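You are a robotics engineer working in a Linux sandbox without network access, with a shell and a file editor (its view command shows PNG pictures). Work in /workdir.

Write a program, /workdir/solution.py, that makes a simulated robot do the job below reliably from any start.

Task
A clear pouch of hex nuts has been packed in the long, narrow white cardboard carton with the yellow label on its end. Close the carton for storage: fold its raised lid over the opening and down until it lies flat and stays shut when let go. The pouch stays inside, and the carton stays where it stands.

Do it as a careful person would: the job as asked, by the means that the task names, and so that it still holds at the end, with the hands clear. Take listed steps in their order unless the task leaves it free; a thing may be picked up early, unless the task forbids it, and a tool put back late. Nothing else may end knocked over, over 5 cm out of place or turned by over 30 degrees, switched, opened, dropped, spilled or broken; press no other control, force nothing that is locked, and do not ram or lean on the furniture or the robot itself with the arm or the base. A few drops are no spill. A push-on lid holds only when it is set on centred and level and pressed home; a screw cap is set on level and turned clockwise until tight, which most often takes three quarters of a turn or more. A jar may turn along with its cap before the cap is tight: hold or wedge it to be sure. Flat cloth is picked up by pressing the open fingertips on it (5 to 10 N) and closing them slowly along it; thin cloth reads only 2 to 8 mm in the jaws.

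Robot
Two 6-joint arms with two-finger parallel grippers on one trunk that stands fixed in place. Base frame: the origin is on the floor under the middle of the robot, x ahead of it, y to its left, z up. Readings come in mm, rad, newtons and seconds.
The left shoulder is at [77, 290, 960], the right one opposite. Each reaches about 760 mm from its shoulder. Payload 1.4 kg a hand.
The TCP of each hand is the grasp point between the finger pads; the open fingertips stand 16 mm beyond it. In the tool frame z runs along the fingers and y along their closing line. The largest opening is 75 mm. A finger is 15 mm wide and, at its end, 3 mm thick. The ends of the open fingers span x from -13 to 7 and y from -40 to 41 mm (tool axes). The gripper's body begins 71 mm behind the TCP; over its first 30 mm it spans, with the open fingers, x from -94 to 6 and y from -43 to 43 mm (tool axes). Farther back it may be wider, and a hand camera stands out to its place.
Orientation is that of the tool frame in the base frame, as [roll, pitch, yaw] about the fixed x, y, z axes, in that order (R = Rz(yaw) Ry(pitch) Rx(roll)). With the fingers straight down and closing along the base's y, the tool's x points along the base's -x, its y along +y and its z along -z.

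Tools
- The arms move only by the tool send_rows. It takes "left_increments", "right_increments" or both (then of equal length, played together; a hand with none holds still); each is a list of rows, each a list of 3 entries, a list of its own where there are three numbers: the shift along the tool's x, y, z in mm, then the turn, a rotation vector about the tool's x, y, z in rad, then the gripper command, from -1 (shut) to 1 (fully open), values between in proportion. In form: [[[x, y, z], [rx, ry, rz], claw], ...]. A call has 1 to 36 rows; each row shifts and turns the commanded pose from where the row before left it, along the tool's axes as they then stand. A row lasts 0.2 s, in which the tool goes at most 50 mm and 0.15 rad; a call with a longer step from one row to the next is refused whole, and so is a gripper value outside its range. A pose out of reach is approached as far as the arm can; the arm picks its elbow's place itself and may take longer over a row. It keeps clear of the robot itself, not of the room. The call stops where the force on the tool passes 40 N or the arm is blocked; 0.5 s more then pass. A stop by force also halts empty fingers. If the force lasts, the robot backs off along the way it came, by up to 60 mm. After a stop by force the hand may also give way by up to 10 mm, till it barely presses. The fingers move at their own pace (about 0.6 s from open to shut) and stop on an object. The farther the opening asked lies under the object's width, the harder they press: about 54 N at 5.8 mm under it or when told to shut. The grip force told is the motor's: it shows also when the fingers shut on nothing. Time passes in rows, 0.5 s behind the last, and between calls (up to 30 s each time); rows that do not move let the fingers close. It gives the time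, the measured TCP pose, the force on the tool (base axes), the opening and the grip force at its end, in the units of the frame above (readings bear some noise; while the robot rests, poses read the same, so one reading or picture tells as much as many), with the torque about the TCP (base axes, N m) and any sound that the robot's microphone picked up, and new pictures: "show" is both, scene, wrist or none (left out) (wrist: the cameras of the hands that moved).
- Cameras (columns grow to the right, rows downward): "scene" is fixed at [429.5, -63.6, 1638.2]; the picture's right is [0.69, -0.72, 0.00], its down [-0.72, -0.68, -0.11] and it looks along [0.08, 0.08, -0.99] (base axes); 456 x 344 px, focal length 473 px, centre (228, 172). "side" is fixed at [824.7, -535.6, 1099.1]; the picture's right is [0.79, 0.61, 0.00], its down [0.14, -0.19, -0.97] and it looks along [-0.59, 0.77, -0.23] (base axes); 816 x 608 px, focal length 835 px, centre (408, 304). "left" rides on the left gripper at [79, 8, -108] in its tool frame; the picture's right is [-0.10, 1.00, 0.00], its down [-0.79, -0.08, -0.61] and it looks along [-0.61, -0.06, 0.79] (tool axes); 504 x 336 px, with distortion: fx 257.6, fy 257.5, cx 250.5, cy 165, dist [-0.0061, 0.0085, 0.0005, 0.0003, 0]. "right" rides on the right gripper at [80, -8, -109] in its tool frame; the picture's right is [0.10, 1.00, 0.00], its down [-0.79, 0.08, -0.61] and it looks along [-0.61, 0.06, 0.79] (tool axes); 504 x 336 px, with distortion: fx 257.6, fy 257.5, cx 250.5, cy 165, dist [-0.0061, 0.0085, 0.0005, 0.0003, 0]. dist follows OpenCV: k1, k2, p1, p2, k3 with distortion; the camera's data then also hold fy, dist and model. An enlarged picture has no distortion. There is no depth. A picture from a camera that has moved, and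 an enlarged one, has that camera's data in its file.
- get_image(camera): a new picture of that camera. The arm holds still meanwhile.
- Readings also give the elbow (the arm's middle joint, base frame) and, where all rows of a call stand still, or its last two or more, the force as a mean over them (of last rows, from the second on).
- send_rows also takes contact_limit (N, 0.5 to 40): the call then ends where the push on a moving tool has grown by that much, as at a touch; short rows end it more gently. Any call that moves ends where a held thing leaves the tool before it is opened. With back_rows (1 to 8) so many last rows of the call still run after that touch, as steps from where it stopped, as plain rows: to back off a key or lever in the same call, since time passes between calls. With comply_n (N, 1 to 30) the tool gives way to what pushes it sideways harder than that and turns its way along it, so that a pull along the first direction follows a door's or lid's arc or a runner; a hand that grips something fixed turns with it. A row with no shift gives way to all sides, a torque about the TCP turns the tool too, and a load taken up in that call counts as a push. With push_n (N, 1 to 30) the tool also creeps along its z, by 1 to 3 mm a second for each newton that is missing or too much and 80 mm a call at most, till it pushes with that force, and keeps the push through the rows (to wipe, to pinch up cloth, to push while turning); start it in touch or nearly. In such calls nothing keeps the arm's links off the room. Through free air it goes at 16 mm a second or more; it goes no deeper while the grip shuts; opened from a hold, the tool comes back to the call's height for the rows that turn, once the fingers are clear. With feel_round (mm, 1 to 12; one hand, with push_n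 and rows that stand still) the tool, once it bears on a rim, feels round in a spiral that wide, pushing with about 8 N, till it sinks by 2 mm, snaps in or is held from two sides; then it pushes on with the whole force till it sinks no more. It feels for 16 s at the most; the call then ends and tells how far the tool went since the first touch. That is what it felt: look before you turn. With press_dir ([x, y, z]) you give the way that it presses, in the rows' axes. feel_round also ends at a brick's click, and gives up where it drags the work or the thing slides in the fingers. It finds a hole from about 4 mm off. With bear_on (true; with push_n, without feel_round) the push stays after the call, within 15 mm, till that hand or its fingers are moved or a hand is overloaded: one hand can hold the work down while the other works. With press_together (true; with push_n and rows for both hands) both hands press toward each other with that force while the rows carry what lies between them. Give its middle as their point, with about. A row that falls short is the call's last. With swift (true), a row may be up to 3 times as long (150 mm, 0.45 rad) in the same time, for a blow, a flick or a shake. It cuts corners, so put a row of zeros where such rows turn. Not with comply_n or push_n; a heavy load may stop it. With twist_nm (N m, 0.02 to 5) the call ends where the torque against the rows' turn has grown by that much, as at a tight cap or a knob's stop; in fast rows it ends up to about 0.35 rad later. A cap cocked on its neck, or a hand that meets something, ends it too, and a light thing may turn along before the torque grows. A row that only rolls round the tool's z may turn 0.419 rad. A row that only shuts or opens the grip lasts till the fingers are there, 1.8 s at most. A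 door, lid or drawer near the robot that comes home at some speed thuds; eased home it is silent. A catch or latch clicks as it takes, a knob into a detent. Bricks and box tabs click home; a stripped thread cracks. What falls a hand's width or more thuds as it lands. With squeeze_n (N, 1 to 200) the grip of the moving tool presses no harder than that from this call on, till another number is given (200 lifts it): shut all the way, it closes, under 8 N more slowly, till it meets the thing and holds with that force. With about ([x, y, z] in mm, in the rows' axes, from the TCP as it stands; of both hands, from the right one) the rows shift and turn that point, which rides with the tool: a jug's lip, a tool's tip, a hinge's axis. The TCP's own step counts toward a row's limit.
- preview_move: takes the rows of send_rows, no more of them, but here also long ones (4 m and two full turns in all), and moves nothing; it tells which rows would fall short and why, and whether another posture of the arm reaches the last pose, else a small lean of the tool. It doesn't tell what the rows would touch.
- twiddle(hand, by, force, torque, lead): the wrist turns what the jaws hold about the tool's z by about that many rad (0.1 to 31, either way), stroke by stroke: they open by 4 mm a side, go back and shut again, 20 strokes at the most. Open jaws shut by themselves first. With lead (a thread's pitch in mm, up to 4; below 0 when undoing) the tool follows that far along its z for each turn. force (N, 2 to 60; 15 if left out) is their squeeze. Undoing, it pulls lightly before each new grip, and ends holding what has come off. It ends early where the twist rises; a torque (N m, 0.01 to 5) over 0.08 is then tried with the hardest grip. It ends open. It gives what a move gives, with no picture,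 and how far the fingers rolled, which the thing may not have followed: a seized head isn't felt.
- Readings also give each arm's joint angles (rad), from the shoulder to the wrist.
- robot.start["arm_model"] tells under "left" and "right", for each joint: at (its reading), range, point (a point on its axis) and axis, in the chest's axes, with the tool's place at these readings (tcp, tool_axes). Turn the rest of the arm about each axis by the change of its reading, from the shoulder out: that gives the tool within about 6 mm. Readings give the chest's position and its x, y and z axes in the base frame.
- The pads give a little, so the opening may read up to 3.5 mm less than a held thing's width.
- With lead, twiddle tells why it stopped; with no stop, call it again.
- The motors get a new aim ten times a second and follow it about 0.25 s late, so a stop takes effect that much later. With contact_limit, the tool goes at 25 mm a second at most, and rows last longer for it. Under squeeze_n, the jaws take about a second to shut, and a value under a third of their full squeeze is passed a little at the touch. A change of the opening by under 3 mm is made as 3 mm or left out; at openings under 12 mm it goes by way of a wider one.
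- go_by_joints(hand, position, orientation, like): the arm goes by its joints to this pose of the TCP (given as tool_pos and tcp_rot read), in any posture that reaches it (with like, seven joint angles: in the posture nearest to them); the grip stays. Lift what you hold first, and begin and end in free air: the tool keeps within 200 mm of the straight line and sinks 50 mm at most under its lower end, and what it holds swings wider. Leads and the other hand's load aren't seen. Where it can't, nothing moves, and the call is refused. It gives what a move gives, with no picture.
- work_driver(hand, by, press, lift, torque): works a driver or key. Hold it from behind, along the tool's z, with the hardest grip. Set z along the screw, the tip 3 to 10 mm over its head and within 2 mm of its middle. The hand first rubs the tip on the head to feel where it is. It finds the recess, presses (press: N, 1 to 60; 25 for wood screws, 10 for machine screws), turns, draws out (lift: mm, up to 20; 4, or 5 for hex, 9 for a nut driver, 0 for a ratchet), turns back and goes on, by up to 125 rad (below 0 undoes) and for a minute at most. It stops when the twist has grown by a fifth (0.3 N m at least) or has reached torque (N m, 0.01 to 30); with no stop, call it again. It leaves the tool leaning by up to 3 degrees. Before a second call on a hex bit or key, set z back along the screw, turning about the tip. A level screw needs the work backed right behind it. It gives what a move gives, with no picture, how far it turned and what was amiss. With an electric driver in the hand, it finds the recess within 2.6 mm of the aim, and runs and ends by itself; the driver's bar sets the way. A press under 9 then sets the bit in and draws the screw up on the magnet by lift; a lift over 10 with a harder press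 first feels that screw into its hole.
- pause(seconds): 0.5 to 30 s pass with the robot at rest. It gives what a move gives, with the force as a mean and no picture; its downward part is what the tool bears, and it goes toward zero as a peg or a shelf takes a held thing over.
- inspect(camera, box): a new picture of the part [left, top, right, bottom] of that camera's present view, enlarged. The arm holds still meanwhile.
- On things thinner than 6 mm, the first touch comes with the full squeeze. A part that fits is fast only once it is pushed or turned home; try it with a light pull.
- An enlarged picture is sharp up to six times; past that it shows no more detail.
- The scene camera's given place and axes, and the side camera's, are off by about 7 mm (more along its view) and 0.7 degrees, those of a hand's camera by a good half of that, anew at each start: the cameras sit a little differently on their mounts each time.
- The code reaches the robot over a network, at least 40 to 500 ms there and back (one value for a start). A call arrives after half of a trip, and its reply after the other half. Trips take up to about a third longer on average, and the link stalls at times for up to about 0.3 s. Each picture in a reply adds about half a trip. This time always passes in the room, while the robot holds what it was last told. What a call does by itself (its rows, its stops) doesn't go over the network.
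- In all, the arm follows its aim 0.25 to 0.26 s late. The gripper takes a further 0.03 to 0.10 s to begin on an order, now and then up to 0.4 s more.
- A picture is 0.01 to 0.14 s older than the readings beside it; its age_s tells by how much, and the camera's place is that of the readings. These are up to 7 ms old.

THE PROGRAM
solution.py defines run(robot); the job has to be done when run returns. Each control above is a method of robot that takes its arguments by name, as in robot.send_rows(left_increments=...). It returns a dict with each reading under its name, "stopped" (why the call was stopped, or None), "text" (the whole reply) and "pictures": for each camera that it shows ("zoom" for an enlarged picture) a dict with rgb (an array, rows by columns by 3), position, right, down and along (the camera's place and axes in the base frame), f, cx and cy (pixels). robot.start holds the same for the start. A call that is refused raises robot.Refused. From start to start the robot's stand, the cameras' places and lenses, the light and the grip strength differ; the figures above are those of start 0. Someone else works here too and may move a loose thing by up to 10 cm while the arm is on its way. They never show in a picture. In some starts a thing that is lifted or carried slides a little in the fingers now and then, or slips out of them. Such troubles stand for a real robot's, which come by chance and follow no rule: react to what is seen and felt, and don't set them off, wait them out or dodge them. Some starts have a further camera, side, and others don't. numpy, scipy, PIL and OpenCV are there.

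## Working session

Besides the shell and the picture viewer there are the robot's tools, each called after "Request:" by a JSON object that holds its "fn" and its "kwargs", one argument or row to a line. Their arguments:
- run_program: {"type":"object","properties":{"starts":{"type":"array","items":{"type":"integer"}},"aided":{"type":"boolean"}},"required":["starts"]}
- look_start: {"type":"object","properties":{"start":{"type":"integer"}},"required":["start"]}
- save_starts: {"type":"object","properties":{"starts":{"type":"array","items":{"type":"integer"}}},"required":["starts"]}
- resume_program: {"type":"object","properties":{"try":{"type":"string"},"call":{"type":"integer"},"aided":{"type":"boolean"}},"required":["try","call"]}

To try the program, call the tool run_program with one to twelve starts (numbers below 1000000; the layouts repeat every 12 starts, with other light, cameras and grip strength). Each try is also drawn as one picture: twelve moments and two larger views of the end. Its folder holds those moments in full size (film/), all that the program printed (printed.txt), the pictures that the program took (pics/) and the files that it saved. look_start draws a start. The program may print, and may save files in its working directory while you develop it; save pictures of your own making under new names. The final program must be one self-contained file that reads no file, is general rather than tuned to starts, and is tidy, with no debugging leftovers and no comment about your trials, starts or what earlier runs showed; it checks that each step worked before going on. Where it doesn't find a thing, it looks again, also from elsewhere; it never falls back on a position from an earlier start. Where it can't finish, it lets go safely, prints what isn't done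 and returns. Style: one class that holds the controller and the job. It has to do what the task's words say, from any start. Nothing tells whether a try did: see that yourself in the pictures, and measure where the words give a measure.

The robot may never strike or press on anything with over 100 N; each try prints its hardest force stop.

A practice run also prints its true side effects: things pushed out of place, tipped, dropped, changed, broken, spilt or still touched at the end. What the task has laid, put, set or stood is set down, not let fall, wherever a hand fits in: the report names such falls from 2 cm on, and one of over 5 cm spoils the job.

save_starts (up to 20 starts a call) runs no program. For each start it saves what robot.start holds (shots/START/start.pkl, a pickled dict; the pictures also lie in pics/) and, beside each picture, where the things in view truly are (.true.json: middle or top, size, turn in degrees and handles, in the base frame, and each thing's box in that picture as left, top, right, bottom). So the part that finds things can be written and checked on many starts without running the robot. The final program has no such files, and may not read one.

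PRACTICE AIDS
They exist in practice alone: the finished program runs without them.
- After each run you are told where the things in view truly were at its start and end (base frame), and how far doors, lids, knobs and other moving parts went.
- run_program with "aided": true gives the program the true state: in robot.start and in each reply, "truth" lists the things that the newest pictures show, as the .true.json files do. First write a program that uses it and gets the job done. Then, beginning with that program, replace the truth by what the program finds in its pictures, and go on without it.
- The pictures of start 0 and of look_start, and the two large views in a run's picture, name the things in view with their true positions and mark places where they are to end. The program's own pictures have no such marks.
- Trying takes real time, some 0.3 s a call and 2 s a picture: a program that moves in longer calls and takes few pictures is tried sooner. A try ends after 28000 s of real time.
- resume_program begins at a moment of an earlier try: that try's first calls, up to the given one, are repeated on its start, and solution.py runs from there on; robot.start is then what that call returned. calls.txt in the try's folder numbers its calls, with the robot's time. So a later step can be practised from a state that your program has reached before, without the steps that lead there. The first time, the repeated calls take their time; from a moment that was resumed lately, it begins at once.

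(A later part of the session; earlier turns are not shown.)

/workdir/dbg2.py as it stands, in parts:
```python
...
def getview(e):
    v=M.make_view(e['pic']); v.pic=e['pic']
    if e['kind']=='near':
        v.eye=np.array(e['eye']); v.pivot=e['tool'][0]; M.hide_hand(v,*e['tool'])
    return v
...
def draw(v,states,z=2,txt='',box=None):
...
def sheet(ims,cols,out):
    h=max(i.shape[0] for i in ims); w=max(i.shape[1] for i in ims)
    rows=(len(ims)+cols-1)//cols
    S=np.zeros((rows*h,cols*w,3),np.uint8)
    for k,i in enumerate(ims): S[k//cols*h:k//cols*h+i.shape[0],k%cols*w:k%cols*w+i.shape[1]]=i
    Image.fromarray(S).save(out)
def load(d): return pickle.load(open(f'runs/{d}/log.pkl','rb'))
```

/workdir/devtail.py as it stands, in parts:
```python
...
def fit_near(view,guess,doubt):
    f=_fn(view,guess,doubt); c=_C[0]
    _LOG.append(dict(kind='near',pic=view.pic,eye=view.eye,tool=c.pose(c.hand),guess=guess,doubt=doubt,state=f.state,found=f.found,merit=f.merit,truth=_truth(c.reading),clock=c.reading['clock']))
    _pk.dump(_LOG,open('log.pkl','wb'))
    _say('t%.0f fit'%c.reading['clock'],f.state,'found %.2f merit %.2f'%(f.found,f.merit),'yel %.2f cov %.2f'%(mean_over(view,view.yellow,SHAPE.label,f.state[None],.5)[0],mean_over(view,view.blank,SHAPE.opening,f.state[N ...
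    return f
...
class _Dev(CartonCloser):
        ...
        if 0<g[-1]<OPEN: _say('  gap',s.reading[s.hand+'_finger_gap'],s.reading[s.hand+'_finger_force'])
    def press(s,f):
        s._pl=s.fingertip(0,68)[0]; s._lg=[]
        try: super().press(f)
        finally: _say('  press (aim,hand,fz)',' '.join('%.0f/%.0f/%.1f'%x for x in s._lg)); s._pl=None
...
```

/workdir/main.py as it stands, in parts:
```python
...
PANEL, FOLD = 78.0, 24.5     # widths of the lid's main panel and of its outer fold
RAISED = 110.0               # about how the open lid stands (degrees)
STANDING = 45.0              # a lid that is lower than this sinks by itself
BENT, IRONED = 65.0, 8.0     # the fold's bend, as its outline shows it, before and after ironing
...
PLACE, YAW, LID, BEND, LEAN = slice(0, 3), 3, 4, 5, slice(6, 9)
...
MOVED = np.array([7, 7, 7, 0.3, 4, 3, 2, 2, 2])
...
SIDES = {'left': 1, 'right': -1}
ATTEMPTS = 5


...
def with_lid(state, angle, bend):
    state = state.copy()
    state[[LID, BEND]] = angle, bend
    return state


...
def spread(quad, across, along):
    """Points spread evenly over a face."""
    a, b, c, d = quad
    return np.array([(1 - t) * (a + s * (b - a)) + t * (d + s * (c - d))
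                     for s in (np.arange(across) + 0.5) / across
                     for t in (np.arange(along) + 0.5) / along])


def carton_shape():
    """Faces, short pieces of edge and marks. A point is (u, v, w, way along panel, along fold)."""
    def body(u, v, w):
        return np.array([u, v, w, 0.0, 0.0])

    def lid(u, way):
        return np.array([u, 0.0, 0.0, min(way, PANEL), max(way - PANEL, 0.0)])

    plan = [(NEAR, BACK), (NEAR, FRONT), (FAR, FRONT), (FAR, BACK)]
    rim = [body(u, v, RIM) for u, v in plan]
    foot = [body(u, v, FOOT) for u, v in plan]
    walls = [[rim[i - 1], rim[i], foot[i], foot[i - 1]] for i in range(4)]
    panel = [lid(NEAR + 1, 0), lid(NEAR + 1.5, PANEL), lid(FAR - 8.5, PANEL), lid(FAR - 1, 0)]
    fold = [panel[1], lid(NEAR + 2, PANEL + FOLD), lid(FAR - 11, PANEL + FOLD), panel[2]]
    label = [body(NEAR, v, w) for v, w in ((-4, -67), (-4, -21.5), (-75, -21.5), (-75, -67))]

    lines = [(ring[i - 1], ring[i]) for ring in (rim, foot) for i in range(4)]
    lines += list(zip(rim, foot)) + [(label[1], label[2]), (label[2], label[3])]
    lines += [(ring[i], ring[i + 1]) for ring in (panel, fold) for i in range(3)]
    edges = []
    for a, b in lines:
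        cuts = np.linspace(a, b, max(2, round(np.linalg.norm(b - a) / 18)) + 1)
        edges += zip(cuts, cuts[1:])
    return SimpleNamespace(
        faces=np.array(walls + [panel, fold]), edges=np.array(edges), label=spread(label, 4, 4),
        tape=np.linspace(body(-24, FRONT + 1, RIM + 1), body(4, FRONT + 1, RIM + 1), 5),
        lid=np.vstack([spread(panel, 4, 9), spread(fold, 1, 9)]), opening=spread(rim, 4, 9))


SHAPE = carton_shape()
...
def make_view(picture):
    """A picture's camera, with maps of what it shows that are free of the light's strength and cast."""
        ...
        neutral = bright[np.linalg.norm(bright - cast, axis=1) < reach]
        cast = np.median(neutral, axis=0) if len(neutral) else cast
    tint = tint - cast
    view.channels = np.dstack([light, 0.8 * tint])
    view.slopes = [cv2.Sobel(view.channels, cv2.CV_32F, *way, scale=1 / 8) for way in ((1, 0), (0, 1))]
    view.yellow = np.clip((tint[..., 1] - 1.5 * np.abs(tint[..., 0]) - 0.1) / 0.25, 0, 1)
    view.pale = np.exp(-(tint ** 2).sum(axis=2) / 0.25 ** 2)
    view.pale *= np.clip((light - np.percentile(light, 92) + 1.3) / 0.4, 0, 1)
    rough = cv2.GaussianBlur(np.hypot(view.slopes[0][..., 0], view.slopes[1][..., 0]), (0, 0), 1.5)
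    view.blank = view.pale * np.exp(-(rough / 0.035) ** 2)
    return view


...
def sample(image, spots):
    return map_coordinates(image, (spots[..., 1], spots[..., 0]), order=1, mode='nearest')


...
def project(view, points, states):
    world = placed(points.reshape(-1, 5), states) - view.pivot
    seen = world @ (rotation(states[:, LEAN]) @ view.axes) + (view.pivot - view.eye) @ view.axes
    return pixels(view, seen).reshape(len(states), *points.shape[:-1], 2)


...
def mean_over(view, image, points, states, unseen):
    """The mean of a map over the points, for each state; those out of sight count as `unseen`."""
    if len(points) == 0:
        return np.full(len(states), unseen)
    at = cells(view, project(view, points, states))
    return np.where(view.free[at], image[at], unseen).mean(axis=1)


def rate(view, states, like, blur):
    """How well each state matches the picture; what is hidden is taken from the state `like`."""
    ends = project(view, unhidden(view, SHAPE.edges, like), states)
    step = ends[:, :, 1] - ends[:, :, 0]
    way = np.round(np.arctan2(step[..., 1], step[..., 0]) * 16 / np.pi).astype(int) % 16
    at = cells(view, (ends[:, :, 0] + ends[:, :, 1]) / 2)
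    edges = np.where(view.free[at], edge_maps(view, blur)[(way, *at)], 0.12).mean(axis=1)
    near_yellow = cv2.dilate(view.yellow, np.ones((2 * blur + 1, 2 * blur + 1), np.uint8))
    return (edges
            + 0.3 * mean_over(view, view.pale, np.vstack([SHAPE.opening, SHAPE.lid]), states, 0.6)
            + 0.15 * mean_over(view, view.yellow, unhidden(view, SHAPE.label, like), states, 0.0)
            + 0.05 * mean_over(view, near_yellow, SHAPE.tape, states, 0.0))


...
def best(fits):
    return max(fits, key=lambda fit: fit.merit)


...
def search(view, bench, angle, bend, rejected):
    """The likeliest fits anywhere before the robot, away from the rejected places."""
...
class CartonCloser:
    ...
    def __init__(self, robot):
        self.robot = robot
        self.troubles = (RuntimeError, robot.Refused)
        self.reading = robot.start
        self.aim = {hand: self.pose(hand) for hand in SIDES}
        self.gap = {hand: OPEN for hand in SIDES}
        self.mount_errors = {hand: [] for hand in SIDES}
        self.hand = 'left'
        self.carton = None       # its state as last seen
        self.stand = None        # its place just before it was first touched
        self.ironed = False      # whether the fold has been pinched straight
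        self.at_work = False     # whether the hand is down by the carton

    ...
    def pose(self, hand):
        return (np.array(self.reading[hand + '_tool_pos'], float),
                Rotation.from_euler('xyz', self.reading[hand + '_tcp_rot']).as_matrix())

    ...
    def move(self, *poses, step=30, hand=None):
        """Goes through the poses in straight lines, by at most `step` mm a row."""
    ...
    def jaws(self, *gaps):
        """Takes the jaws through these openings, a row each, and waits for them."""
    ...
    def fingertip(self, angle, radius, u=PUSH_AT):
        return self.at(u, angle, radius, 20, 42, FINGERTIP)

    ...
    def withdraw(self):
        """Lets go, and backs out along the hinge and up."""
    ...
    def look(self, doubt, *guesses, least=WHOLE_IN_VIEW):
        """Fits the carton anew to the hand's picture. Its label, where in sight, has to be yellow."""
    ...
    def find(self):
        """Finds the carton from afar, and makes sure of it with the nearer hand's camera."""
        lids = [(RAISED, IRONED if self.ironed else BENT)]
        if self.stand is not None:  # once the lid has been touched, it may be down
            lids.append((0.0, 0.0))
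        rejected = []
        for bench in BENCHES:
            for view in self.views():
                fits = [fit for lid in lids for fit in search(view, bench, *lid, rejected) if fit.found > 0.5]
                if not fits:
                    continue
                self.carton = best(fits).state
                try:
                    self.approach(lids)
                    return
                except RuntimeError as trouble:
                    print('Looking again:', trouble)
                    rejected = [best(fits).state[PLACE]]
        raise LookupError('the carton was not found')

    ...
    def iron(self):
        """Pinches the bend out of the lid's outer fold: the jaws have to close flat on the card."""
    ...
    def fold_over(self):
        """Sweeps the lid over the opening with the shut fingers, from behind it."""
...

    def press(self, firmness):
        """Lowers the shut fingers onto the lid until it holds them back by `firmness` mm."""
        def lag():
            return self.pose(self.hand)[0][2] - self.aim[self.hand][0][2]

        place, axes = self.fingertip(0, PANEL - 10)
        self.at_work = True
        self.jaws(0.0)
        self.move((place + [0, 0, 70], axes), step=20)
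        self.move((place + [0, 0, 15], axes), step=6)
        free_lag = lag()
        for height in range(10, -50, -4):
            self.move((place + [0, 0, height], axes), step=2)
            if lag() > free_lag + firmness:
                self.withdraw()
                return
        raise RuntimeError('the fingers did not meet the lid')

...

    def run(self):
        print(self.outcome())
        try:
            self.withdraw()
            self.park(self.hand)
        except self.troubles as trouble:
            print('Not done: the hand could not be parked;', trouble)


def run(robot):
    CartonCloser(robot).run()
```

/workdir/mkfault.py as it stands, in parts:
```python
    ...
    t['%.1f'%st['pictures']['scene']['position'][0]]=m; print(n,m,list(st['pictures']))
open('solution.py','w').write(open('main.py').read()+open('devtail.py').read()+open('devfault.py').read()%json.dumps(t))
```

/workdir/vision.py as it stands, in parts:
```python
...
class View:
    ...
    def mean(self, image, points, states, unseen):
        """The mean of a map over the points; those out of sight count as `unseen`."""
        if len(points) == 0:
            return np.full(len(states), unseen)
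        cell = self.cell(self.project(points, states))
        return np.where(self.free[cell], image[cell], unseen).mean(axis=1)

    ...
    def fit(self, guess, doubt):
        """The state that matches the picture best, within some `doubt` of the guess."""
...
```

```bash
cd /workdir; for s in 8 7 0 10; do echo == $s; grep -v "settle\|heard" runs/012_start$s/dev.txt | sed 's/  */ /g; s/found //; s/merit //; s/mount .* true/ T/' | cut -c1-170 | ( [ $s = 8 ] && cat || grep -v "yel 0.50" | head -9 ); done; grep -h gap runs/012_*/dev.txt | tr '\n' ' '
python3 - <<'EOF'
from dbg2 import *
ims=[]
L=[e for e in load('012_start8') if e['kind']=='near']
for e in (L[2],L[4],L[-1]): ims.append(draw(getview(e),[e['state']],3,box=(90,0,330,220)))
e=[e for e in load('012_start4') if e['kind']=='near'][-1]; ims.append(draw(getview(e),[],3,box=(90,0,330,220)))
sheet(ims,2,'tmp/a.png')
EOF
```

```text
== 8
search (array([590.6, 24.8, 823.4, -0.5, 113.3, 65.6]), 0.83, 1.0)
t17 fit [587.3 21.7 810.1 -0.5 110.9 65.5 0.5 0.7 0.8] 0.88 1.16 yel 0.95 cov 0.30  T [590. 31. 808. -0. 110. 58.7]
t41 fit [588.6 24.1 806.3 -0.6 2.8 -0.2 1. 1.3 1.3] 0.77 1.10 yel 0.97 cov 0.62  T [590. 31. 808. -0. 6.6 58.8]
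t41 fit [586.7 23.7 810.3 -0.5 110.6 65.2 1.2 0.8 0.1] 0.68 0.86 yel 0.97 cov 0.63  T [590. 31. 808. -0. 6.6 58.8]
 press (aim,hand,fz) 70/73/-0.2 15/25/2.7 10/20/2.7 6/17/2.6 2/14/2.5 -2/11/2.6 -6/8/3.2 -10/8/3.8 -14/7/3.7 140/138/-2.5
t73 fit [589.4 22.6 806.2 -0.5 2.6 -0.4 1.2 1.2 0.3] 0.89 1.14 yel 0.96 cov 0.62  T [592. 29. 808. 0.6 -0. 36.9]
 press (aim,hand,fz) 70/72/1.7 15/24/1.6 10/19/1.2 6/16/2.6 2/11/1.3 -2/8/1.6 -6/8/2.4 -10/8/3.8 -14/8/4.5 -18/7/5.0 140/137/-1.3
t105 fit [591. 22.5 805.2 -0.5 2.2 -0.3 1.4 1.3 0.3] 0.85 1.14 yel 0.97 cov 0.65  T [593. 29. 808. -0. -0. 38.]
 press (aim,hand,fz) 70/74/-0.6 15/24/2.3 10/20/2.0 6/16/2.6 2/11/2.2 -2/9/2.4 -6/9/3.2 -10/8/5.7 -14/8/6.5 -18/8/7.1 -22/7/8.4 140/134/-1.8
t139 fit [592.6 26. 803.8 -0.6 2.5 -0.5 0.5 1.6 1.5] 0.89 1.20 yel 0.99 cov 0.63  T [593. 32. 808. -1.7 -0. 67.1]
search (array([592.4, 27.2, 823.1, -0.5, 99.7, 8. ]), 0.79, 0.89)
search (array([593.4, 26.1, 822.4, -1.8, 10.9, -0.1]), 0.89, 1.1)
t166 fit [593.3 26.1 804.1 -1.9 96.5 8. 1. 1.3 2.5] 0.68 0.94 yel 0.95 cov 0.63  T [593. 32. 808. -1.7 -0. 67.1]
t166 fit [590.4 20.2 805.1 -1.8 2.9 -0.1 0.1 1.4 0.7] 0.85 1.14 yel 0.94 cov 0.63  T [593. 32. 808. -1.7 -0. 67.1]
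t171 fit [592.9 24.6 802.7 -1.8 98.3 7.1 1.5 1.5 1.8] 0.71 0.94 yel 0.96 cov 0.63  T [593. 32. 808. -1.7 -0. 67.1]
t171 fit [592.1 17.9 802.8 -1.7 3.2 -0.6 -0.3 1.7 0.6] 0.82 1.18 yel 0.97 cov 0.63  T [593. 32. 808. -1.7 -0. 67.1]
 press (aim,hand,fz) 70/72/-0.2 15/23/2.4 10/19/1.9 6/14/2.2 2/10/2.0 -2/7/1.4 -6/5/1.9 -10/2/3.4 -14/1/1.9 -18/-1/4.0 -22/-2/3.8 140/134/-2.9
t207 fit [590.2 25.7 802.4 -1.8 3.2 -0.6 -1.1 1.9 1.5] 0.87 1.22 yel 0.98 cov 0.63  T [591. 36. 808. -3.4 -0. 67.3]
 press (aim,hand,fz) 70/73/-0.2 15/24/2.1 10/19/2.7 6/15/1.8 2/11/2.5 -2/6/1.0 -6/5/2.6 -10/4/3.2 -14/2/3.8 -18/-0/2.2 -22/-1/4.0 -26/-3/3.4 -30/-5/3.5 140/134/-3.2
t244 fit [586.5 35.2 802.5 -1.9 3.5 -0.6 -1.9 2. 2.9] 0.87 1.21 yel 0.97 cov 0.64  T [587. 42. 808. -5.1 -0. 67.9]
 press (aim,hand,fz) 70/74/1.7 15/24/2.0 10/19/1.5 6/16/1.9 2/11/2.1 -2/9/2.0 -6/7/4.5 -10/5/3.0 -14/4/3.7 -18/2/3.0 -22/-0/3.3 -26/-2/4.3 -30/-3/1.9 -34/-5/4.0 -38/-6/5.
t283 fit [581.6 52.2 800.6 -2.1 0.5 -0.5 -2.3 2.3 5.6] 0.82 1.23 yel 1.00 cov 0.63  T [581. 49. 808. -6.9 -0. 69.1]
== 7
search (array([646.9, 90.6, 818.2, 0.3, 112.3, 65.9]), 0.88, 1.02)
search (array([646.8, 90.6, 818.3, 0.3, 112.3, 65.9]), 0.88, 1.02)
search (array([646.9, 90.6, 818.1, 0.3, 112.3, 65.9]), 0.88, 1.02)
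search (array([635. , 68.2, 802.6, -1.9, 112.5, 65.2]), 0.89, 0.98)
t43 fit [636. 70.1 806.3 -1.9 111. 65.5 -0.2 0.1 -0.2] 0.88 1.14 yel 0.93 cov 0.37  T [640. 81. 808. -0. 110. 58.7]
t49 fit [638.5 75.9 805. -2. 110.8 65.4 -1.4 0.5 -0.6] 0.81 1.09 yel 0.98 cov 0.34  T [640. 81. 808. -0. 110. 58.7]
 gap 2.2 3.9
t94 fit [637.5 74. 802.7 -1.9 3. 0.4 0.4 0.4 -0.9] 0.87 1.09 yel 0.94 cov 0.79  T [640. 80. 808. 0.6 1.5 5.3]
t94 fit [636.9 70.7 803.7 -1.9 100.5 8. -0.1 0.3 -0.9] 0.68 0.88 yel 0.91 cov 0.78  T [640. 80. 808. 0.6 1.5 5.3]
== 0
search (array([604.6, -22.4, 802.8, -0.7, 114.6, 66.2]), 0.82, 0.97)
search (array([604.5, -22.5, 802.9, -0.7, 114.7, 66.3]), 0.8, 0.97)
search (array([604.7, -21.1, 802.1, -0.7, 113.7, 66. ]), 0.79, 0.98)
search (array([ 664.4, -352.2, 803.8, 61.8, 107.6, 65.1]), 0.78, 0.61)
search (array([567.8, -31.8, 806.5, 1. , 109.8, 64.8]), 0.86, 1.05)
search (array([586.5, -20.3, 811.5, -1.2, 111. , 65.8]), 0.87, 0.89)
t60 fit [584.8 -33.9 813.1 -0.9 111.5 65. 2.6 2.2 -5. ] 0.89 1.13 yel 0.85 cov 0.35  T [590. -19. 808. -0. 110. 58.7]
t66 fit [589. -34.5 815.4 -0.9 110.8 65.2 6.2 2. -5.4] 0.79 1.04 yel 0.98 cov 0.31  T [590. -19. 808. -0. 110. 58.7]
 gap 2.4 2.1
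== 10
search (array([638.4, 87.1, 807.1, -0.4, 111. , 65.8]), 0.92, 1.06)
t17 fit [636. 73.3 809.9 -0.2 113.4 66.3 -0.6 -0.4 -1.9] 0.85 1.11 yel 0.97 cov 0.39  T [640. 81. 808. -0. 110. 58.7]
t24 fit [634.6 81.5 809.5 -0.2 111.4 66.1 0.2 -0.8 -1.9] 0.81 1.05 yel 0.97 cov 0.32  T [640. 81. 808. -0. 110. 58.7]
 gap 2.7 4.8
t68 fit [636. 76. 809. -0.1 -0.3 0.5 0. -0.3 -3.1] 0.80 1.10 yel 0.90 cov 0.78  T [641. 80. 808. 0.6 1. 3.3]
t68 fit [637.5 80.7 808.2 -0.2 100. 8. 1.3 -0.4 -2. ] 0.73 0.88 yel 0.88 cov 0.72  T [641. 80. 808. 0.6 1. 3.3]
search (array([636.1, 85.8, 811.4, 0.9, 119.7, 8.1]), 0.65, 0.84)
search (array([635.8, 85.3, 812.8, 0.9, 7.8, -0. ]), 0.75, 1.03)
t96 fit [635.3 74.8 809.2 1.1 101.9 6.7 -0.7 -0.1 -1.9] 0.67 0.89 yel 0.96 cov 0.82  T [641. 80. 808. 0.6 1. 3.3]
  gap 2.4 2.1   gap 2.7 4.8   gap 2.1 4.7   gap 2.7 6.4   gap 2.6 3.8   gap 2.2 3.9   gap 2.8 2.6 
```

View /workdir/tmp/a.png

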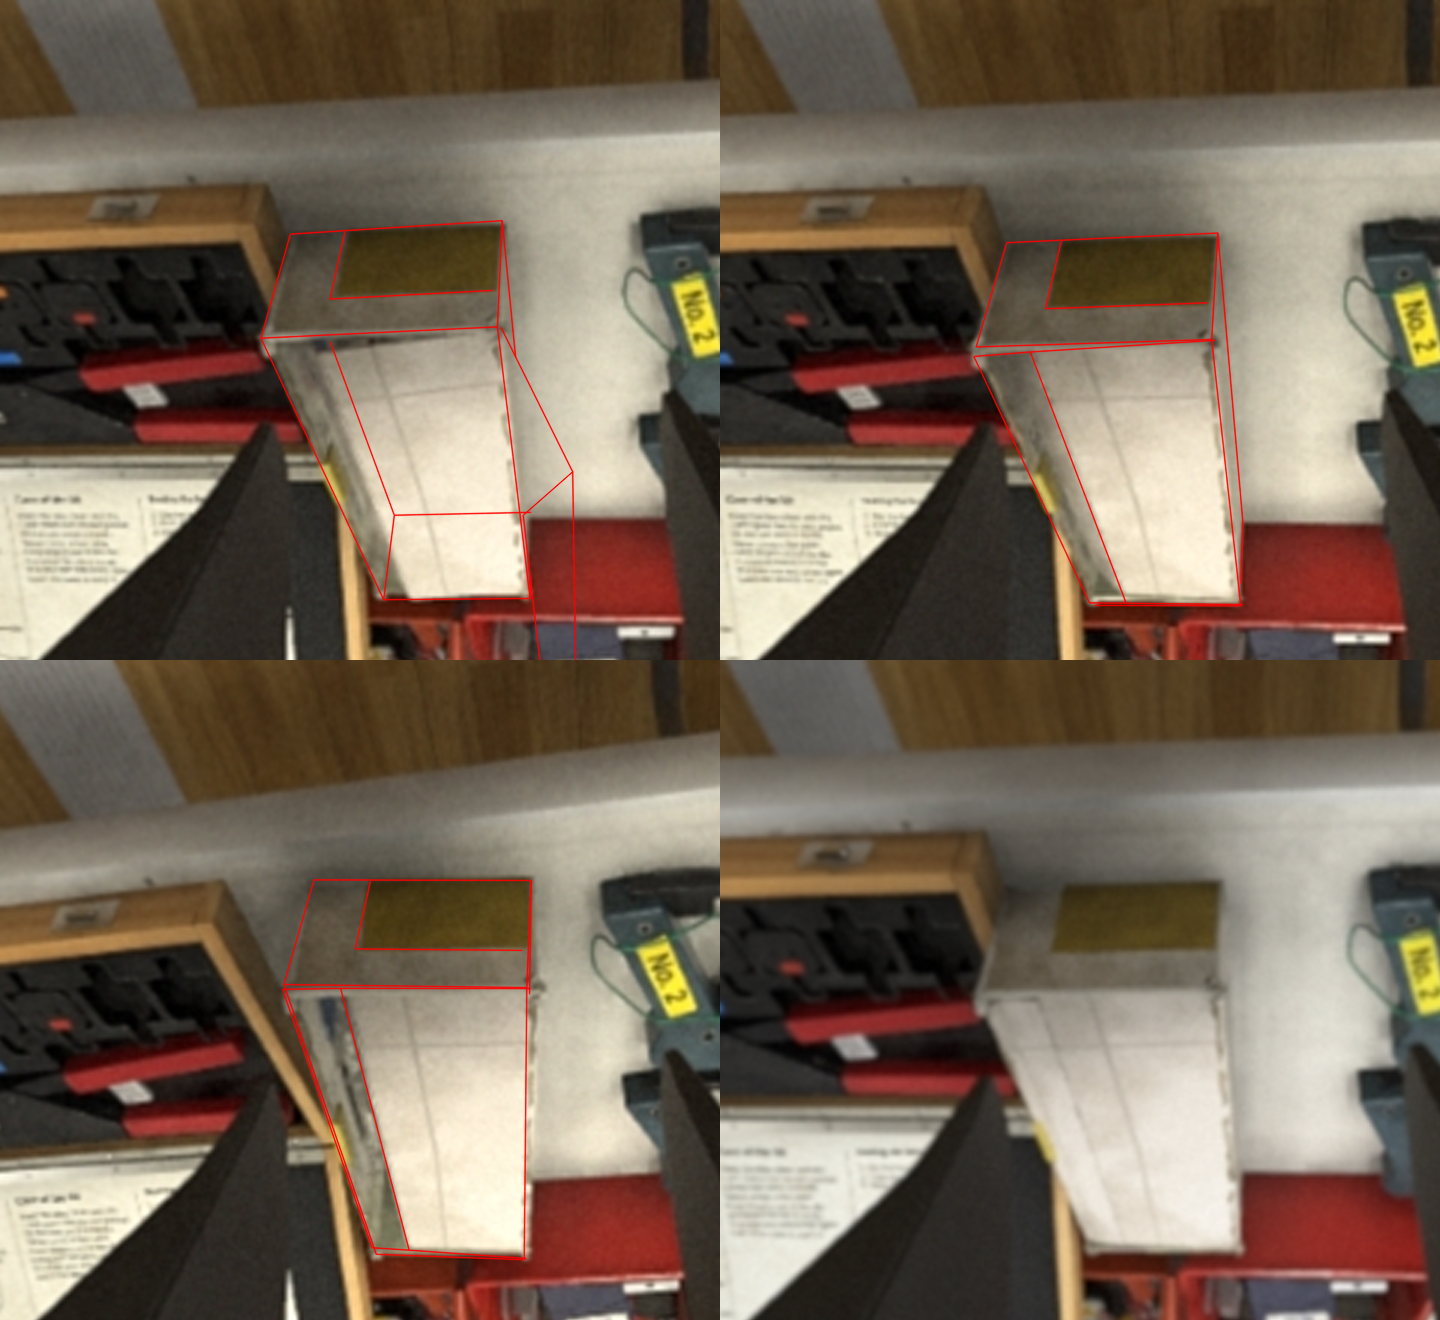

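```bash
cd /workdir; cat > tmp/t4.py <<'EOF'
import sys,glob; sys.path.insert(0,'/workdir')
from dbg2 import *
np.set_printoptions(precision=2)
fold=M.spread(M.SHAPE.faces[5],2,9); panel=M.spread(M.SHAPE.faces[4],4,9)
for f in sorted(glob.glob(sys.argv[1])):
    d=f.split('/')[1]; out=[]
    for e in load(d):
        if e['kind']=='near' and e['state'][4]<20 and e['merit']>1:
            v=getview(e); st=M.with_lid(e['state'],0,0)[None]
            li=v.channels[...,0]
            a=M.sample(li,M.project(v,fold,st)[0]); b=M.sample(li,M.project(v,panel,st)[0])
            out.append('%.2f/%.2f(%.1f|%s)'%(np.median(a)-np.median(b),M.mean_over(v,v.blank,panel,st,.7)[0],e['state'][4],'%.1f,%.0f'%tuple(e['truth'][4:]) if e['truth'] is not None else ''))
    print(d,*out)
EOF
python3 tmp/t4.py 'runs/0[01][0128]_*/log.pkl'
```

```text
008_start0 -0.09/0.75(-0.6|0.1,-0)
008_start1 -0.09/0.75(2.8|3.0,12)
008_start5 -0.07/0.76(0.4|0.1,-0)
010_start0 -0.11/0.75(0.1|1.2,4) -0.09/0.75(-0.6|0.1,-0)
010_start1 -0.09/0.77(-0.6|0.7,2) -0.10/0.77(-1.0|0.1,-0)
010_start5 -0.06/0.73(3.0|0.8,2) -0.10/0.77(-0.6|0.1,-0)
011_start20 -0.08/0.77(-0.4|1.3,4) -0.07/0.78(-0.6|0.1,-0)
011_start21 -0.07/0.78(-0.2|0.5,1) -0.09/0.78(-0.7|0.1,-0)
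011_start22 -0.09/0.75(0.5|0.7,2) -0.11/0.75(-0.7|0.1,-0)
011_start23 -0.10/0.76(-0.2|0.6,1) -0.07/0.76(-0.5|0.1,-0)
011_start24 -0.07/0.72(1.2|0.5,1) -0.04/0.80(0.9|0.1,-0)
011_start25 -0.10/0.76(0.0|0.9,3) -0.08/0.75(-0.6|0.1,-0)
011_start26 -0.08/0.70(0.8|0.5,1) -0.11/0.73(-0.7|0.1,-0)
011_start27 -0.08/0.77(-0.4|0.9,3) -0.07/0.77(-0.5|0.1,-0)
011_start28 -0.11/0.78(-0.3|1.2,4) -0.09/0.77(-0.6|0.1,-0)
012_start0 -0.10/0.76(0.0|0.5,1) -0.08/0.73(0.9|0.1,-0)
012_start10 -0.10/0.77(-0.3|1.0,3) -0.06/0.83(2.1|1.0,3) -0.07/0.79(-0.6|0.1,-0)
012_start3 -0.10/0.75(0.2|1.1,4) -0.08/0.75(-0.4|0.1,-0)
012_start4 -0.09/0.78(-0.3|0.8,2) -0.09/0.78(-0.5|0.1,-0)
012_start6 -0.09/0.75(-0.7|0.8,2) -0.09/0.76(-1.0|0.1,-0)
012_start7 -0.07/0.73(3.0|1.5,5) -0.07/0.77(-0.0|0.1,-0)
012_start8 -0.65/0.77(2.8|6.6,59) -0.61/0.68(2.6|-0.0,37) -0.59/0.68(2.2|-0.0,38) -0.67/0.73(2.5|-0.0,67) -0.67/0.74(2.9|-0.0,67) -0.69/0.76(3.2|-0.0,67) -0.68/0.74(3.2|-0.0,67) -0.63/0.76(3.5|-0.0,68) -0.60/0.75(0.5|-0.0,69)
012_start9 -0.11/0.78(-1.2|1.0,3) -0.09/0.76(-1.0|0.1,-0)
```

Request:
{"fn": "save_starts", "kwargs": {
  "starts": [100,101,102,103,104,105,106,107,108,109,110,111,112,113,114,115,116,117,118,119]
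}}

```text
shots/100: start.pkl, pics/000_scene.true.json, pics/000_right.true.json, pics/000_left.true.json, pics/000_side.true.json
shots/101: start.pkl, pics/000_scene.true.json, pics/000_right.true.json, pics/000_left.true.json, pics/000_side.true.json
shots/102: start.pkl, pics/000_scene.true.json, pics/000_right.true.json, pics/000_left.true.json, pics/000_side.true.json
shots/103: start.pkl, pics/000_scene.true.json, pics/000_right.true.json, pics/000_left.true.json, pics/000_side.true.json
shots/104: start.pkl, pics/000_scene.true.json, pics/000_right.true.json, pics/000_left.true.json, pics/000_side.true.json
shots/105: start.pkl, pics/000_scene.true.json, pics/000_right.true.json, pics/000_left.true.json, pics/000_side.true.json
shots/106: start.pkl, pics/000_scene.true.json, pics/000_right.true.json, pics/000_left.true.json, pics/000_side.true.json
shots/107: start.pkl, pics/000_scene.true.json, pics/000_right.true.json, pics/000_left.true.json, pics/000_side.true.json
shots/108: start.pkl, pics/000_scene.true.json, pics/000_right.true.json, pics/000_left.true.json, pics/000_side.true.json
shots/109: start.pkl, pics/000_scene.true.json, pics/000_right.true.json, pics/000_left.true.json, pics/000_side.true.json
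shots/110: start.pkl, pics/000_scene.true.json, pics/000_right.true.json, pics/000_left.true.json, pics/000_side.true.json
shots/111: start.pkl, pics/000_scene.true.json, pics/000_right.true.json, pics/000_left.true.json, pics/000_side.true.json
shots/112: start.pkl, pics/000_scene.true.json, pics/000_right.true.json, pics/000_left.true.json, pics/000_side.true.json
shots/113: start.pkl, pics/000_scene.true.json, pics/000_right.true.json, pics/000_left.true.json, pics/000_side.true.json
shots/114: start.pkl, pics/000_scene.true.json, pics/000_right.true.json, pics/000_left.true.json, pics/000_side.true.json
shots/115: start.pkl, pics/000_scene.true.json, pics/000_right.true.json, pics/000_left.true.json, pics/000_side.true.json
shots/116: start.pkl, pics/000_scene.true.json, pics/000_right.true.json, pics/000_left.true.json, pics/000_side.true.json
shots/117: start.pkl, pics/000_scene.true.json, pics/000_right.true.json, pics/000_left.true.json, pics/000_side.true.json
shots/118: start.pkl, pics/000_scene.true.json, pics/000_right.true.json, pics/000_left.true.json, pics/000_side.true.json
shots/119: start.pkl, pics/000_scene.true.json, pics/000_right.true.json, pics/000_left.true.json, pics/000_side.true.json
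```

```bash
cd /workdir; python3 - <<'EOF'
s=open('main.py').read()
def rep(a,b):
    global s
    assert s.count(a)==1,(a,s.count(a)); s=s.replace(a,b)
rep('''    rough = cv2.GaussianBlur(np.hypot(view.slopes[0][..., 0], view.slopes[1][..., 0]), (0, 0), 1.5)
    view.blank = view.pale * np.exp(-(rough / 0.035) ** 2)
''','')
rep('''        lid=np.vstack([spread(panel, 4, 9), spread(fold, 1, 9)]), opening=spread(rim, 4, 9))
''','''        panel=spread(panel, 4, 9), fold=spread(fold, 1, 9), opening=spread(rim, 4, 9))
''')
rep('''    return (edges
            + 0.3 * mean_over(view, view.pale, np.vstack([SHAPE.opening, SHAPE.lid]), states, 0.6)
''','''    white = np.vstack([SHAPE.opening, SHAPE.panel, SHAPE.fold])
    return (edges
            + 0.3 * mean_over(view, view.pale, white, states, 0.6)
''')
i=s.index("    def press(self, firmness):"); j=s.index("    def run(self):")
s=s[:i]+'''    def press(self):
        """Lowers the shut fingers onto the lid until it holds them back, more firmly each time."""
        def lag():
            return self.pose(self.hand)[0][2] - self.aim[self.hand][0][2]

        place, axes = self.fingertip(0, PANEL - 10)
        self.at_work = True
        self.jaws(0.0)
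        self.move((place + [0, 0, 70], axes), step=20)
        self.move((place + [0, 0, 15], axes), step=6)
        held_back = lag() + PRESSES[self.presses]
        for height in range(10, -50, -4):
            self.move((place + [0, 0, height], axes), step=2)
            if lag() > held_back:
                self.presses += 1
                self.withdraw()
                return
        raise RuntimeError('the fingers did not meet the lid')

    def inspect_lid(self):
        """With the hand off the lid: whether it stays level, and whether it covers all the opening."""
        self.robot.pause(seconds=1.5)
        shut = with_lid(self.carton, 0, 0)
        view = self.look(MOVED, shut, with_lid(shut, RAISED, IRONED))
        if self.carton[LID] > STANDING:
            raise RuntimeError('the lid stands open')
        fold, panel = (np.median(sample(view.channels[..., 0], project(view, part, self.carton[None])))
                       for part in (SHAPE.fold, SHAPE.panel))
        return self.carton[LID] < 1.5, fold > panel - 0.3  # a fold that dips inside leaves a dark slot

    def close(self):
        """Does what is left of the job, and says how it then stands."""
        self.find()
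        if self.carton[LID] > STANDING:
            if not self.ironed:
                self.iron()
            self.fold_over()
        level, covering = False, True
        while covering and not level:
            if self.presses == len(PRESSES):
                return 'Not done: the lid is down, but was not seen to lie flat.'
            self.press()
            level, covering = self.inspect_lid()
        if not covering:
            return "Not done: the lid is down, but its outer fold dips inside and leaves a slot."
        shift = 0 if self.stand is None else np.linalg.norm((self.carton[PLACE] - self.stand)[:2])
        if shift > 30:
            return f'Not done: the carton is shut, but lies about {shift:.0f} mm from where it stood.'
        return 'The carton is shut.'

    def outcome(self):
        """Takes the job up anew after each setback."""
        for _ in range(ATTEMPTS):
            try:
                self.withdraw()
                return self.close()
            except LookupError as trouble:
                return f'Not done: {trouble}.'
            except self.troubles as trouble:
                print('Setback:', trouble)
        return 'Not done: the carton could not be closed.'

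'''+s[j:]
rep("ATTEMPTS = 5\n","PRESSES = (9, 13, 17)              # by how many mm more than in free air the hand trails its aim\nATTEMPTS = 5\n")
rep("        self.at_work = False     # whether","        self.presses = 0         # how often the lid has been pressed home\n        self.at_work = False     # whether")
rep("if fit.found > 0.5]","if fit.merit > 0.7]")
open('main.py','w').write(s)
d=open('devtail.py').read()
d=d.replace("'yel %.2f cov %.2f'%(mean_over(view,view.yellow,SHAPE.label,f.state[None],.5)[0],mean_over(view,view.blank,SHAPE.opening,f.state[None],.7)[0])","'yel %.2f'%mean_over(view,view.yellow,SHAPE.label,f.state[None],.5)[0]")
d=d.replace("def press(s,f):","def press(s):").replace("super().press(f)","super().press()")
open('devtail.py','w').write(d)
EOF
cat main.py devtail.py > solution.py; python3 -c "import solution"
```

```text
(no output)
```

Request:
{"fn": "save_starts", "kwargs": {
  "starts": [120,121,122,123,124,125,126,127,128,129,130,131,132,133,134,135,136,137,138,139]
}}

```text
shots/120: start.pkl, pics/000_scene.true.json, pics/000_right.true.json, pics/000_left.true.json, pics/000_side.true.json
shots/121: start.pkl, pics/000_scene.true.json, pics/000_right.true.json, pics/000_left.true.json, pics/000_side.true.json
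shots/122: start.pkl, pics/000_scene.true.json, pics/000_right.true.json, pics/000_left.true.json, pics/000_side.true.json
shots/123: start.pkl, pics/000_scene.true.json, pics/000_right.true.json, pics/000_left.true.json, pics/000_side.true.json
shots/124: start.pkl, pics/000_scene.true.json, pics/000_right.true.json, pics/000_left.true.json, pics/000_side.true.json
shots/125: start.pkl, pics/000_scene.true.json, pics/000_right.true.json, pics/000_left.true.json, pics/000_side.true.json
shots/126: start.pkl, pics/000_scene.true.json, pics/000_right.true.json, pics/000_left.true.json, pics/000_side.true.json
shots/127: start.pkl, pics/000_scene.true.json, pics/000_right.true.json, pics/000_left.true.json, pics/000_side.true.json
shots/128: start.pkl, pics/000_scene.true.json, pics/000_right.true.json, pics/000_left.true.json, pics/000_side.true.json
shots/129: start.pkl, pics/000_scene.true.json, pics/000_right.true.json, pics/000_left.true.json, pics/000_side.true.json
shots/130: start.pkl, pics/000_scene.true.json, pics/000_right.true.json, pics/000_left.true.json, pics/000_side.true.json
shots/131: start.pkl, pics/000_scene.true.json, pics/000_right.true.json, pics/000_left.true.json, pics/000_side.true.json
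shots/132: start.pkl, pics/000_scene.true.json, pics/000_right.true.json, pics/000_left.true.json, pics/000_side.true.json
shots/133: start.pkl, pics/000_scene.true.json, pics/000_right.true.json, pics/000_left.true.json, pics/000_side.true.json
shots/134: start.pkl, pics/000_scene.true.json, pics/000_right.true.json, pics/000_left.true.json, pics/000_side.true.json
shots/135: start.pkl, pics/000_scene.true.json, pics/000_right.true.json, pics/000_left.true.json, pics/000_side.true.json
shots/136: start.pkl, pics/000_scene.true.json, pics/000_right.true.json, pics/000_left.true.json, pics/000_side.true.json
shots/137: start.pkl, pics/000_scene.true.json, pics/000_right.true.json, pics/000_left.true.json, pics/000_side.true.json
shots/138: start.pkl, pics/000_scene.true.json, pics/000_right.true.json, pics/000_left.true.json, pics/000_side.true.json
shots/139: start.pkl, pics/000_scene.true.json, pics/000_right.true.json, pics/000_left.true.json, pics/000_side.true.json
```

Request:
{"fn": "save_starts", "kwargs": {
  "starts": [5140,5141,5142,5143,5144,5145,5146,5147,5148,5149,5150,5151,5152,5153,5154,5155,5156,5157,5158,5159]
}}

```text
shots/5140: start.pkl, pics/000_scene.true.json, pics/000_right.true.json, pics/000_left.true.json, pics/000_side.true.json
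shots/5141: start.pkl, pics/000_scene.true.json, pics/000_right.true.json, pics/000_left.true.json, pics/000_side.true.json
shots/5142: start.pkl, pics/000_scene.true.json, pics/000_right.true.json, pics/000_left.true.json, pics/000_side.true.json
shots/5143: start.pkl, pics/000_scene.true.json, pics/000_right.true.json, pics/000_left.true.json, pics/000_side.true.json
shots/5144: start.pkl, pics/000_scene.true.json, pics/000_right.true.json, pics/000_left.true.json, pics/000_side.true.json
shots/5145: start.pkl, pics/000_scene.true.json, pics/000_right.true.json, pics/000_left.true.json, pics/000_side.true.json
shots/5146: start.pkl, pics/000_scene.true.json, pics/000_right.true.json, pics/000_left.true.json, pics/000_side.true.json
shots/5147: start.pkl, pics/000_scene.true.json, pics/000_right.true.json, pics/000_left.true.json, pics/000_side.true.json
shots/5148: start.pkl, pics/000_scene.true.json, pics/000_right.true.json, pics/000_left.true.json, pics/000_side.true.json
shots/5149: start.pkl, pics/000_scene.true.json, pics/000_right.true.json, pics/000_left.true.json, pics/000_side.true.json
shots/5150: start.pkl, pics/000_scene.true.json, pics/000_right.true.json, pics/000_left.true.json, pics/000_side.true.json
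shots/5151: start.pkl, pics/000_scene.true.json, pics/000_right.true.json, pics/000_left.true.json, pics/000_side.true.json
shots/5152: start.pkl, pics/000_scene.true.json, pics/000_right.true.json, pics/000_left.true.json, pics/000_side.true.json
shots/5153: start.pkl, pics/000_scene.true.json, pics/000_right.true.json, pics/000_left.true.json, pics/000_side.true.json
shots/5154: start.pkl, pics/000_scene.true.json, pics/000_right.true.json, pics/000_left.true.json, pics/000_side.true.json
shots/5155: start.pkl, pics/000_scene.true.json, pics/000_right.true.json, pics/000_left.true.json, pics/000_side.true.json
shots/5156: start.pkl, pics/000_scene.true.json, pics/000_right.true.json, pics/000_left.true.json, pics/000_side.true.json
shots/5157: start.pkl, pics/000_scene.true.json, pics/000_right.true.json, pics/000_left.true.json, pics/000_side.true.json
shots/5158: start.pkl, pics/000_scene.true.json, pics/000_right.true.json, pics/000_left.true.json, pics/000_side.true.json
shots/5159: start.pkl, pics/000_scene.true.json, pics/000_right.true.json, pics/000_left.true.json, pics/000_side.true.json
```

Request:
{"fn": "save_starts", "kwargs": {
  "starts": [777160,777161,777162,777163,777164,777165,777166,777167,777168,777169,777170,777171,777172,777173,777174,777175,777176,777177,777178,777179]
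}}

```text
shots/777160: start.pkl, pics/000_scene.true.json, pics/000_right.true.json, pics/000_left.true.json, pics/000_side.true.json
shots/777161: start.pkl, pics/000_scene.true.json, pics/000_right.true.json, pics/000_left.true.json, pics/000_side.true.json
shots/777162: start.pkl, pics/000_scene.true.json, pics/000_right.true.json, pics/000_left.true.json, pics/000_side.true.json
shots/777163: start.pkl, pics/000_scene.true.json, pics/000_right.true.json, pics/000_left.true.json, pics/000_side.true.json
shots/777164: start.pkl, pics/000_scene.true.json, pics/000_right.true.json, pics/000_left.true.json, pics/000_side.true.json
shots/777165: start.pkl, pics/000_scene.true.json, pics/000_right.true.json, pics/000_left.true.json, pics/000_side.true.json
shots/777166: start.pkl, pics/000_scene.true.json, pics/000_right.true.json, pics/000_left.true.json, pics/000_side.true.json
shots/777167: start.pkl, pics/000_scene.true.json, pics/000_right.true.json, pics/000_left.true.json, pics/000_side.true.json
shots/777168: start.pkl, pics/000_scene.true.json, pics/000_right.true.json, pics/000_left.true.json, pics/000_side.true.json
shots/777169: start.pkl, pics/000_scene.true.json, pics/000_right.true.json, pics/000_left.true.json, pics/000_side.true.json
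shots/777170: start.pkl, pics/000_scene.true.json, pics/000_right.true.json, pics/000_left.true.json, pics/000_side.true.json
shots/777171: start.pkl, pics/000_scene.true.json, pics/000_right.true.json, pics/000_left.true.json, pics/000_side.true.json
shots/777172: start.pkl, pics/000_scene.true.json, pics/000_right.true.json, pics/000_left.true.json, pics/000_side.true.json
shots/777173: start.pkl, pics/000_scene.true.json, pics/000_right.true.json, pics/000_left.true.json, pics/000_side.true.json
shots/777174: start.pkl, pics/000_scene.true.json, pics/000_right.true.json, pics/000_left.true.json, pics/000_side.true.json
shots/777175: start.pkl, pics/000_scene.true.json, pics/000_right.true.json, pics/000_left.true.json, pics/000_side.true.json
shots/777176: start.pkl, pics/000_scene.true.json, pics/000_right.true.json, pics/000_left.true.json, pics/000_side.true.json
shots/777177: start.pkl, pics/000_scene.true.json, pics/000_right.true.json, pics/000_left.true.json, pics/000_side.true.json
shots/777178: start.pkl, pics/000_scene.true.json, pics/000_right.true.json, pics/000_left.true.json, pics/000_side.true.json
shots/777179: start.pkl, pics/000_scene.true.json, pics/000_right.true.json, pics/000_left.true.json, pics/000_side.true.json
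```

```bash
cd /workdir; cat > tmp/t5.py <<'EOF'
import sys,glob,os,json; sys.path.insert(0,'/workdir')
from dbg2 import *
from multiprocessing import Pool
cv2.setNumThreads(1)
H={0:(590,-19),1:(640,81),2:(590,31)}
def job(n):
    st=pickle.load(open(f'shots/{n}/start.pkl','rb')); p=st['pictures']
    v=M.make_view(p['scene']); fs=M.search(v,740,110,65,[]); f=M.best(fs)
    T={t['name']:t for t in (lambda j: j if isinstance(j,list) else j.get('things',j.get('truth')))(json.load(open(f'shots/{n}/pics/000_scene.true.json')))}
    piv=T['carton lid']['pivot'] if 'carton lid' in T else [np.nan]*3
    im=p['left']['rgb'].astype(np.float32); g=im.mean(2)
    noise=np.median(np.abs(g-cv2.blur(g,(3,3))))
    sharp=np.percentile(np.abs(cv2.Laplacian(cv2.GaussianBlur(g,(0,0),.7),cv2.CV_32F)),99)/np.percentile(np.abs(cv2.Laplacian(cv2.GaussianBlur(g,(0,0),2.5),cv2.CV_32F)),99)
    b=im[g>np.percentile(g,85)].mean(0)
    return [n,*piv,*(f.state[:3]-piv),f.state[3],f.merit,np.percentile(g,92),(g>250).mean(),noise,sharp,np.log(b[0]/b[1]),np.log(b[1]/b[2]),p['scene']['rgb'].mean()]
if __name__=='__main__':
    ns=sorted(int(d) for d in os.listdir('shots'))
    with Pool(2) as p: R=np.array(p.map(job,ns))
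    np.save('tmp/t5.npy',R); np.set_printoptions(precision=2)
    print('places',np.unique(R[:,1:4].round(-1),axis=0))
    bad=np.linalg.norm(R[:,4:6],axis=1)>35
    print('wrong',R[bad][:,[0,4,5,6,7,8]]); print('merit right',np.sort(R[~bad,8])[:8],'max err',np.abs(R[~bad,4:8]).max(0))
    for k,nm in zip(range(9,16),'bright sat noise sharp rg gb scene'.split()):
        o=np.argsort(R[:,k]); print(nm,[(int(R[i,0]),round(R[i,k],2)) for i in [*o[:3],o[len(o)//2],*o[-3:]]])
EOF
time OMP_NUM_THREADS=1 python3 tmp/t5.py | sed 's/np.float64//g'
```

```text
places [[590. -20. 810.]
 [590.  30. 810.]
 [640.  80. 810.]]
wrong []
merit right [0.84 0.84 0.86 0.86 0.87 0.88 0.88 0.89] max err [25.88 23.27 24.94  1.2 ]
bright [(777177, (161.0)), (5143, (166.33)), (124, (168.0)), (777165, (202.33)), (777178, (235.67)), (17, (239.33)), (5142, (248.0))]
sat [(0, (0.0)), (4, (0.0)), (7, (0.0)), (102, (0.0)), (121, (0.06)), (132, (0.06)), (5142, (0.08))]
noise [(108, (0.67)), (124, (0.67)), (5148, (0.67)), (103, (1.26)), (5146, (1.85)), (5151, (1.96)), (5147, (2.0))]
sharp [(108, (3.92)), (777174, (4.08)), (124, (4.11)), (777170, (6.27)), (12, (8.15)), (5154, (8.19)), (5151, (8.38))]
rg [(135, (-0.09)), (11, (-0.07)), (137, (-0.07)), (126, (0.0)), (5143, (0.07)), (777173, (0.07)), (777164, (0.11))]
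gb [(5148, (-0.03)), (11, (-0.03)), (135, (-0.03)), (121, (0.03)), (8, (0.1)), (131, (0.11)), (777173, (0.14))]
scene [(14, (82.41)), (5155, (82.96)), (135, (83.19)), (105, (102.34)), (777177, (121.41)), (10, (121.6)), (114, (125.34))]
real	6m22.767s
user	11m37.226s
sys	0m21.359s
```

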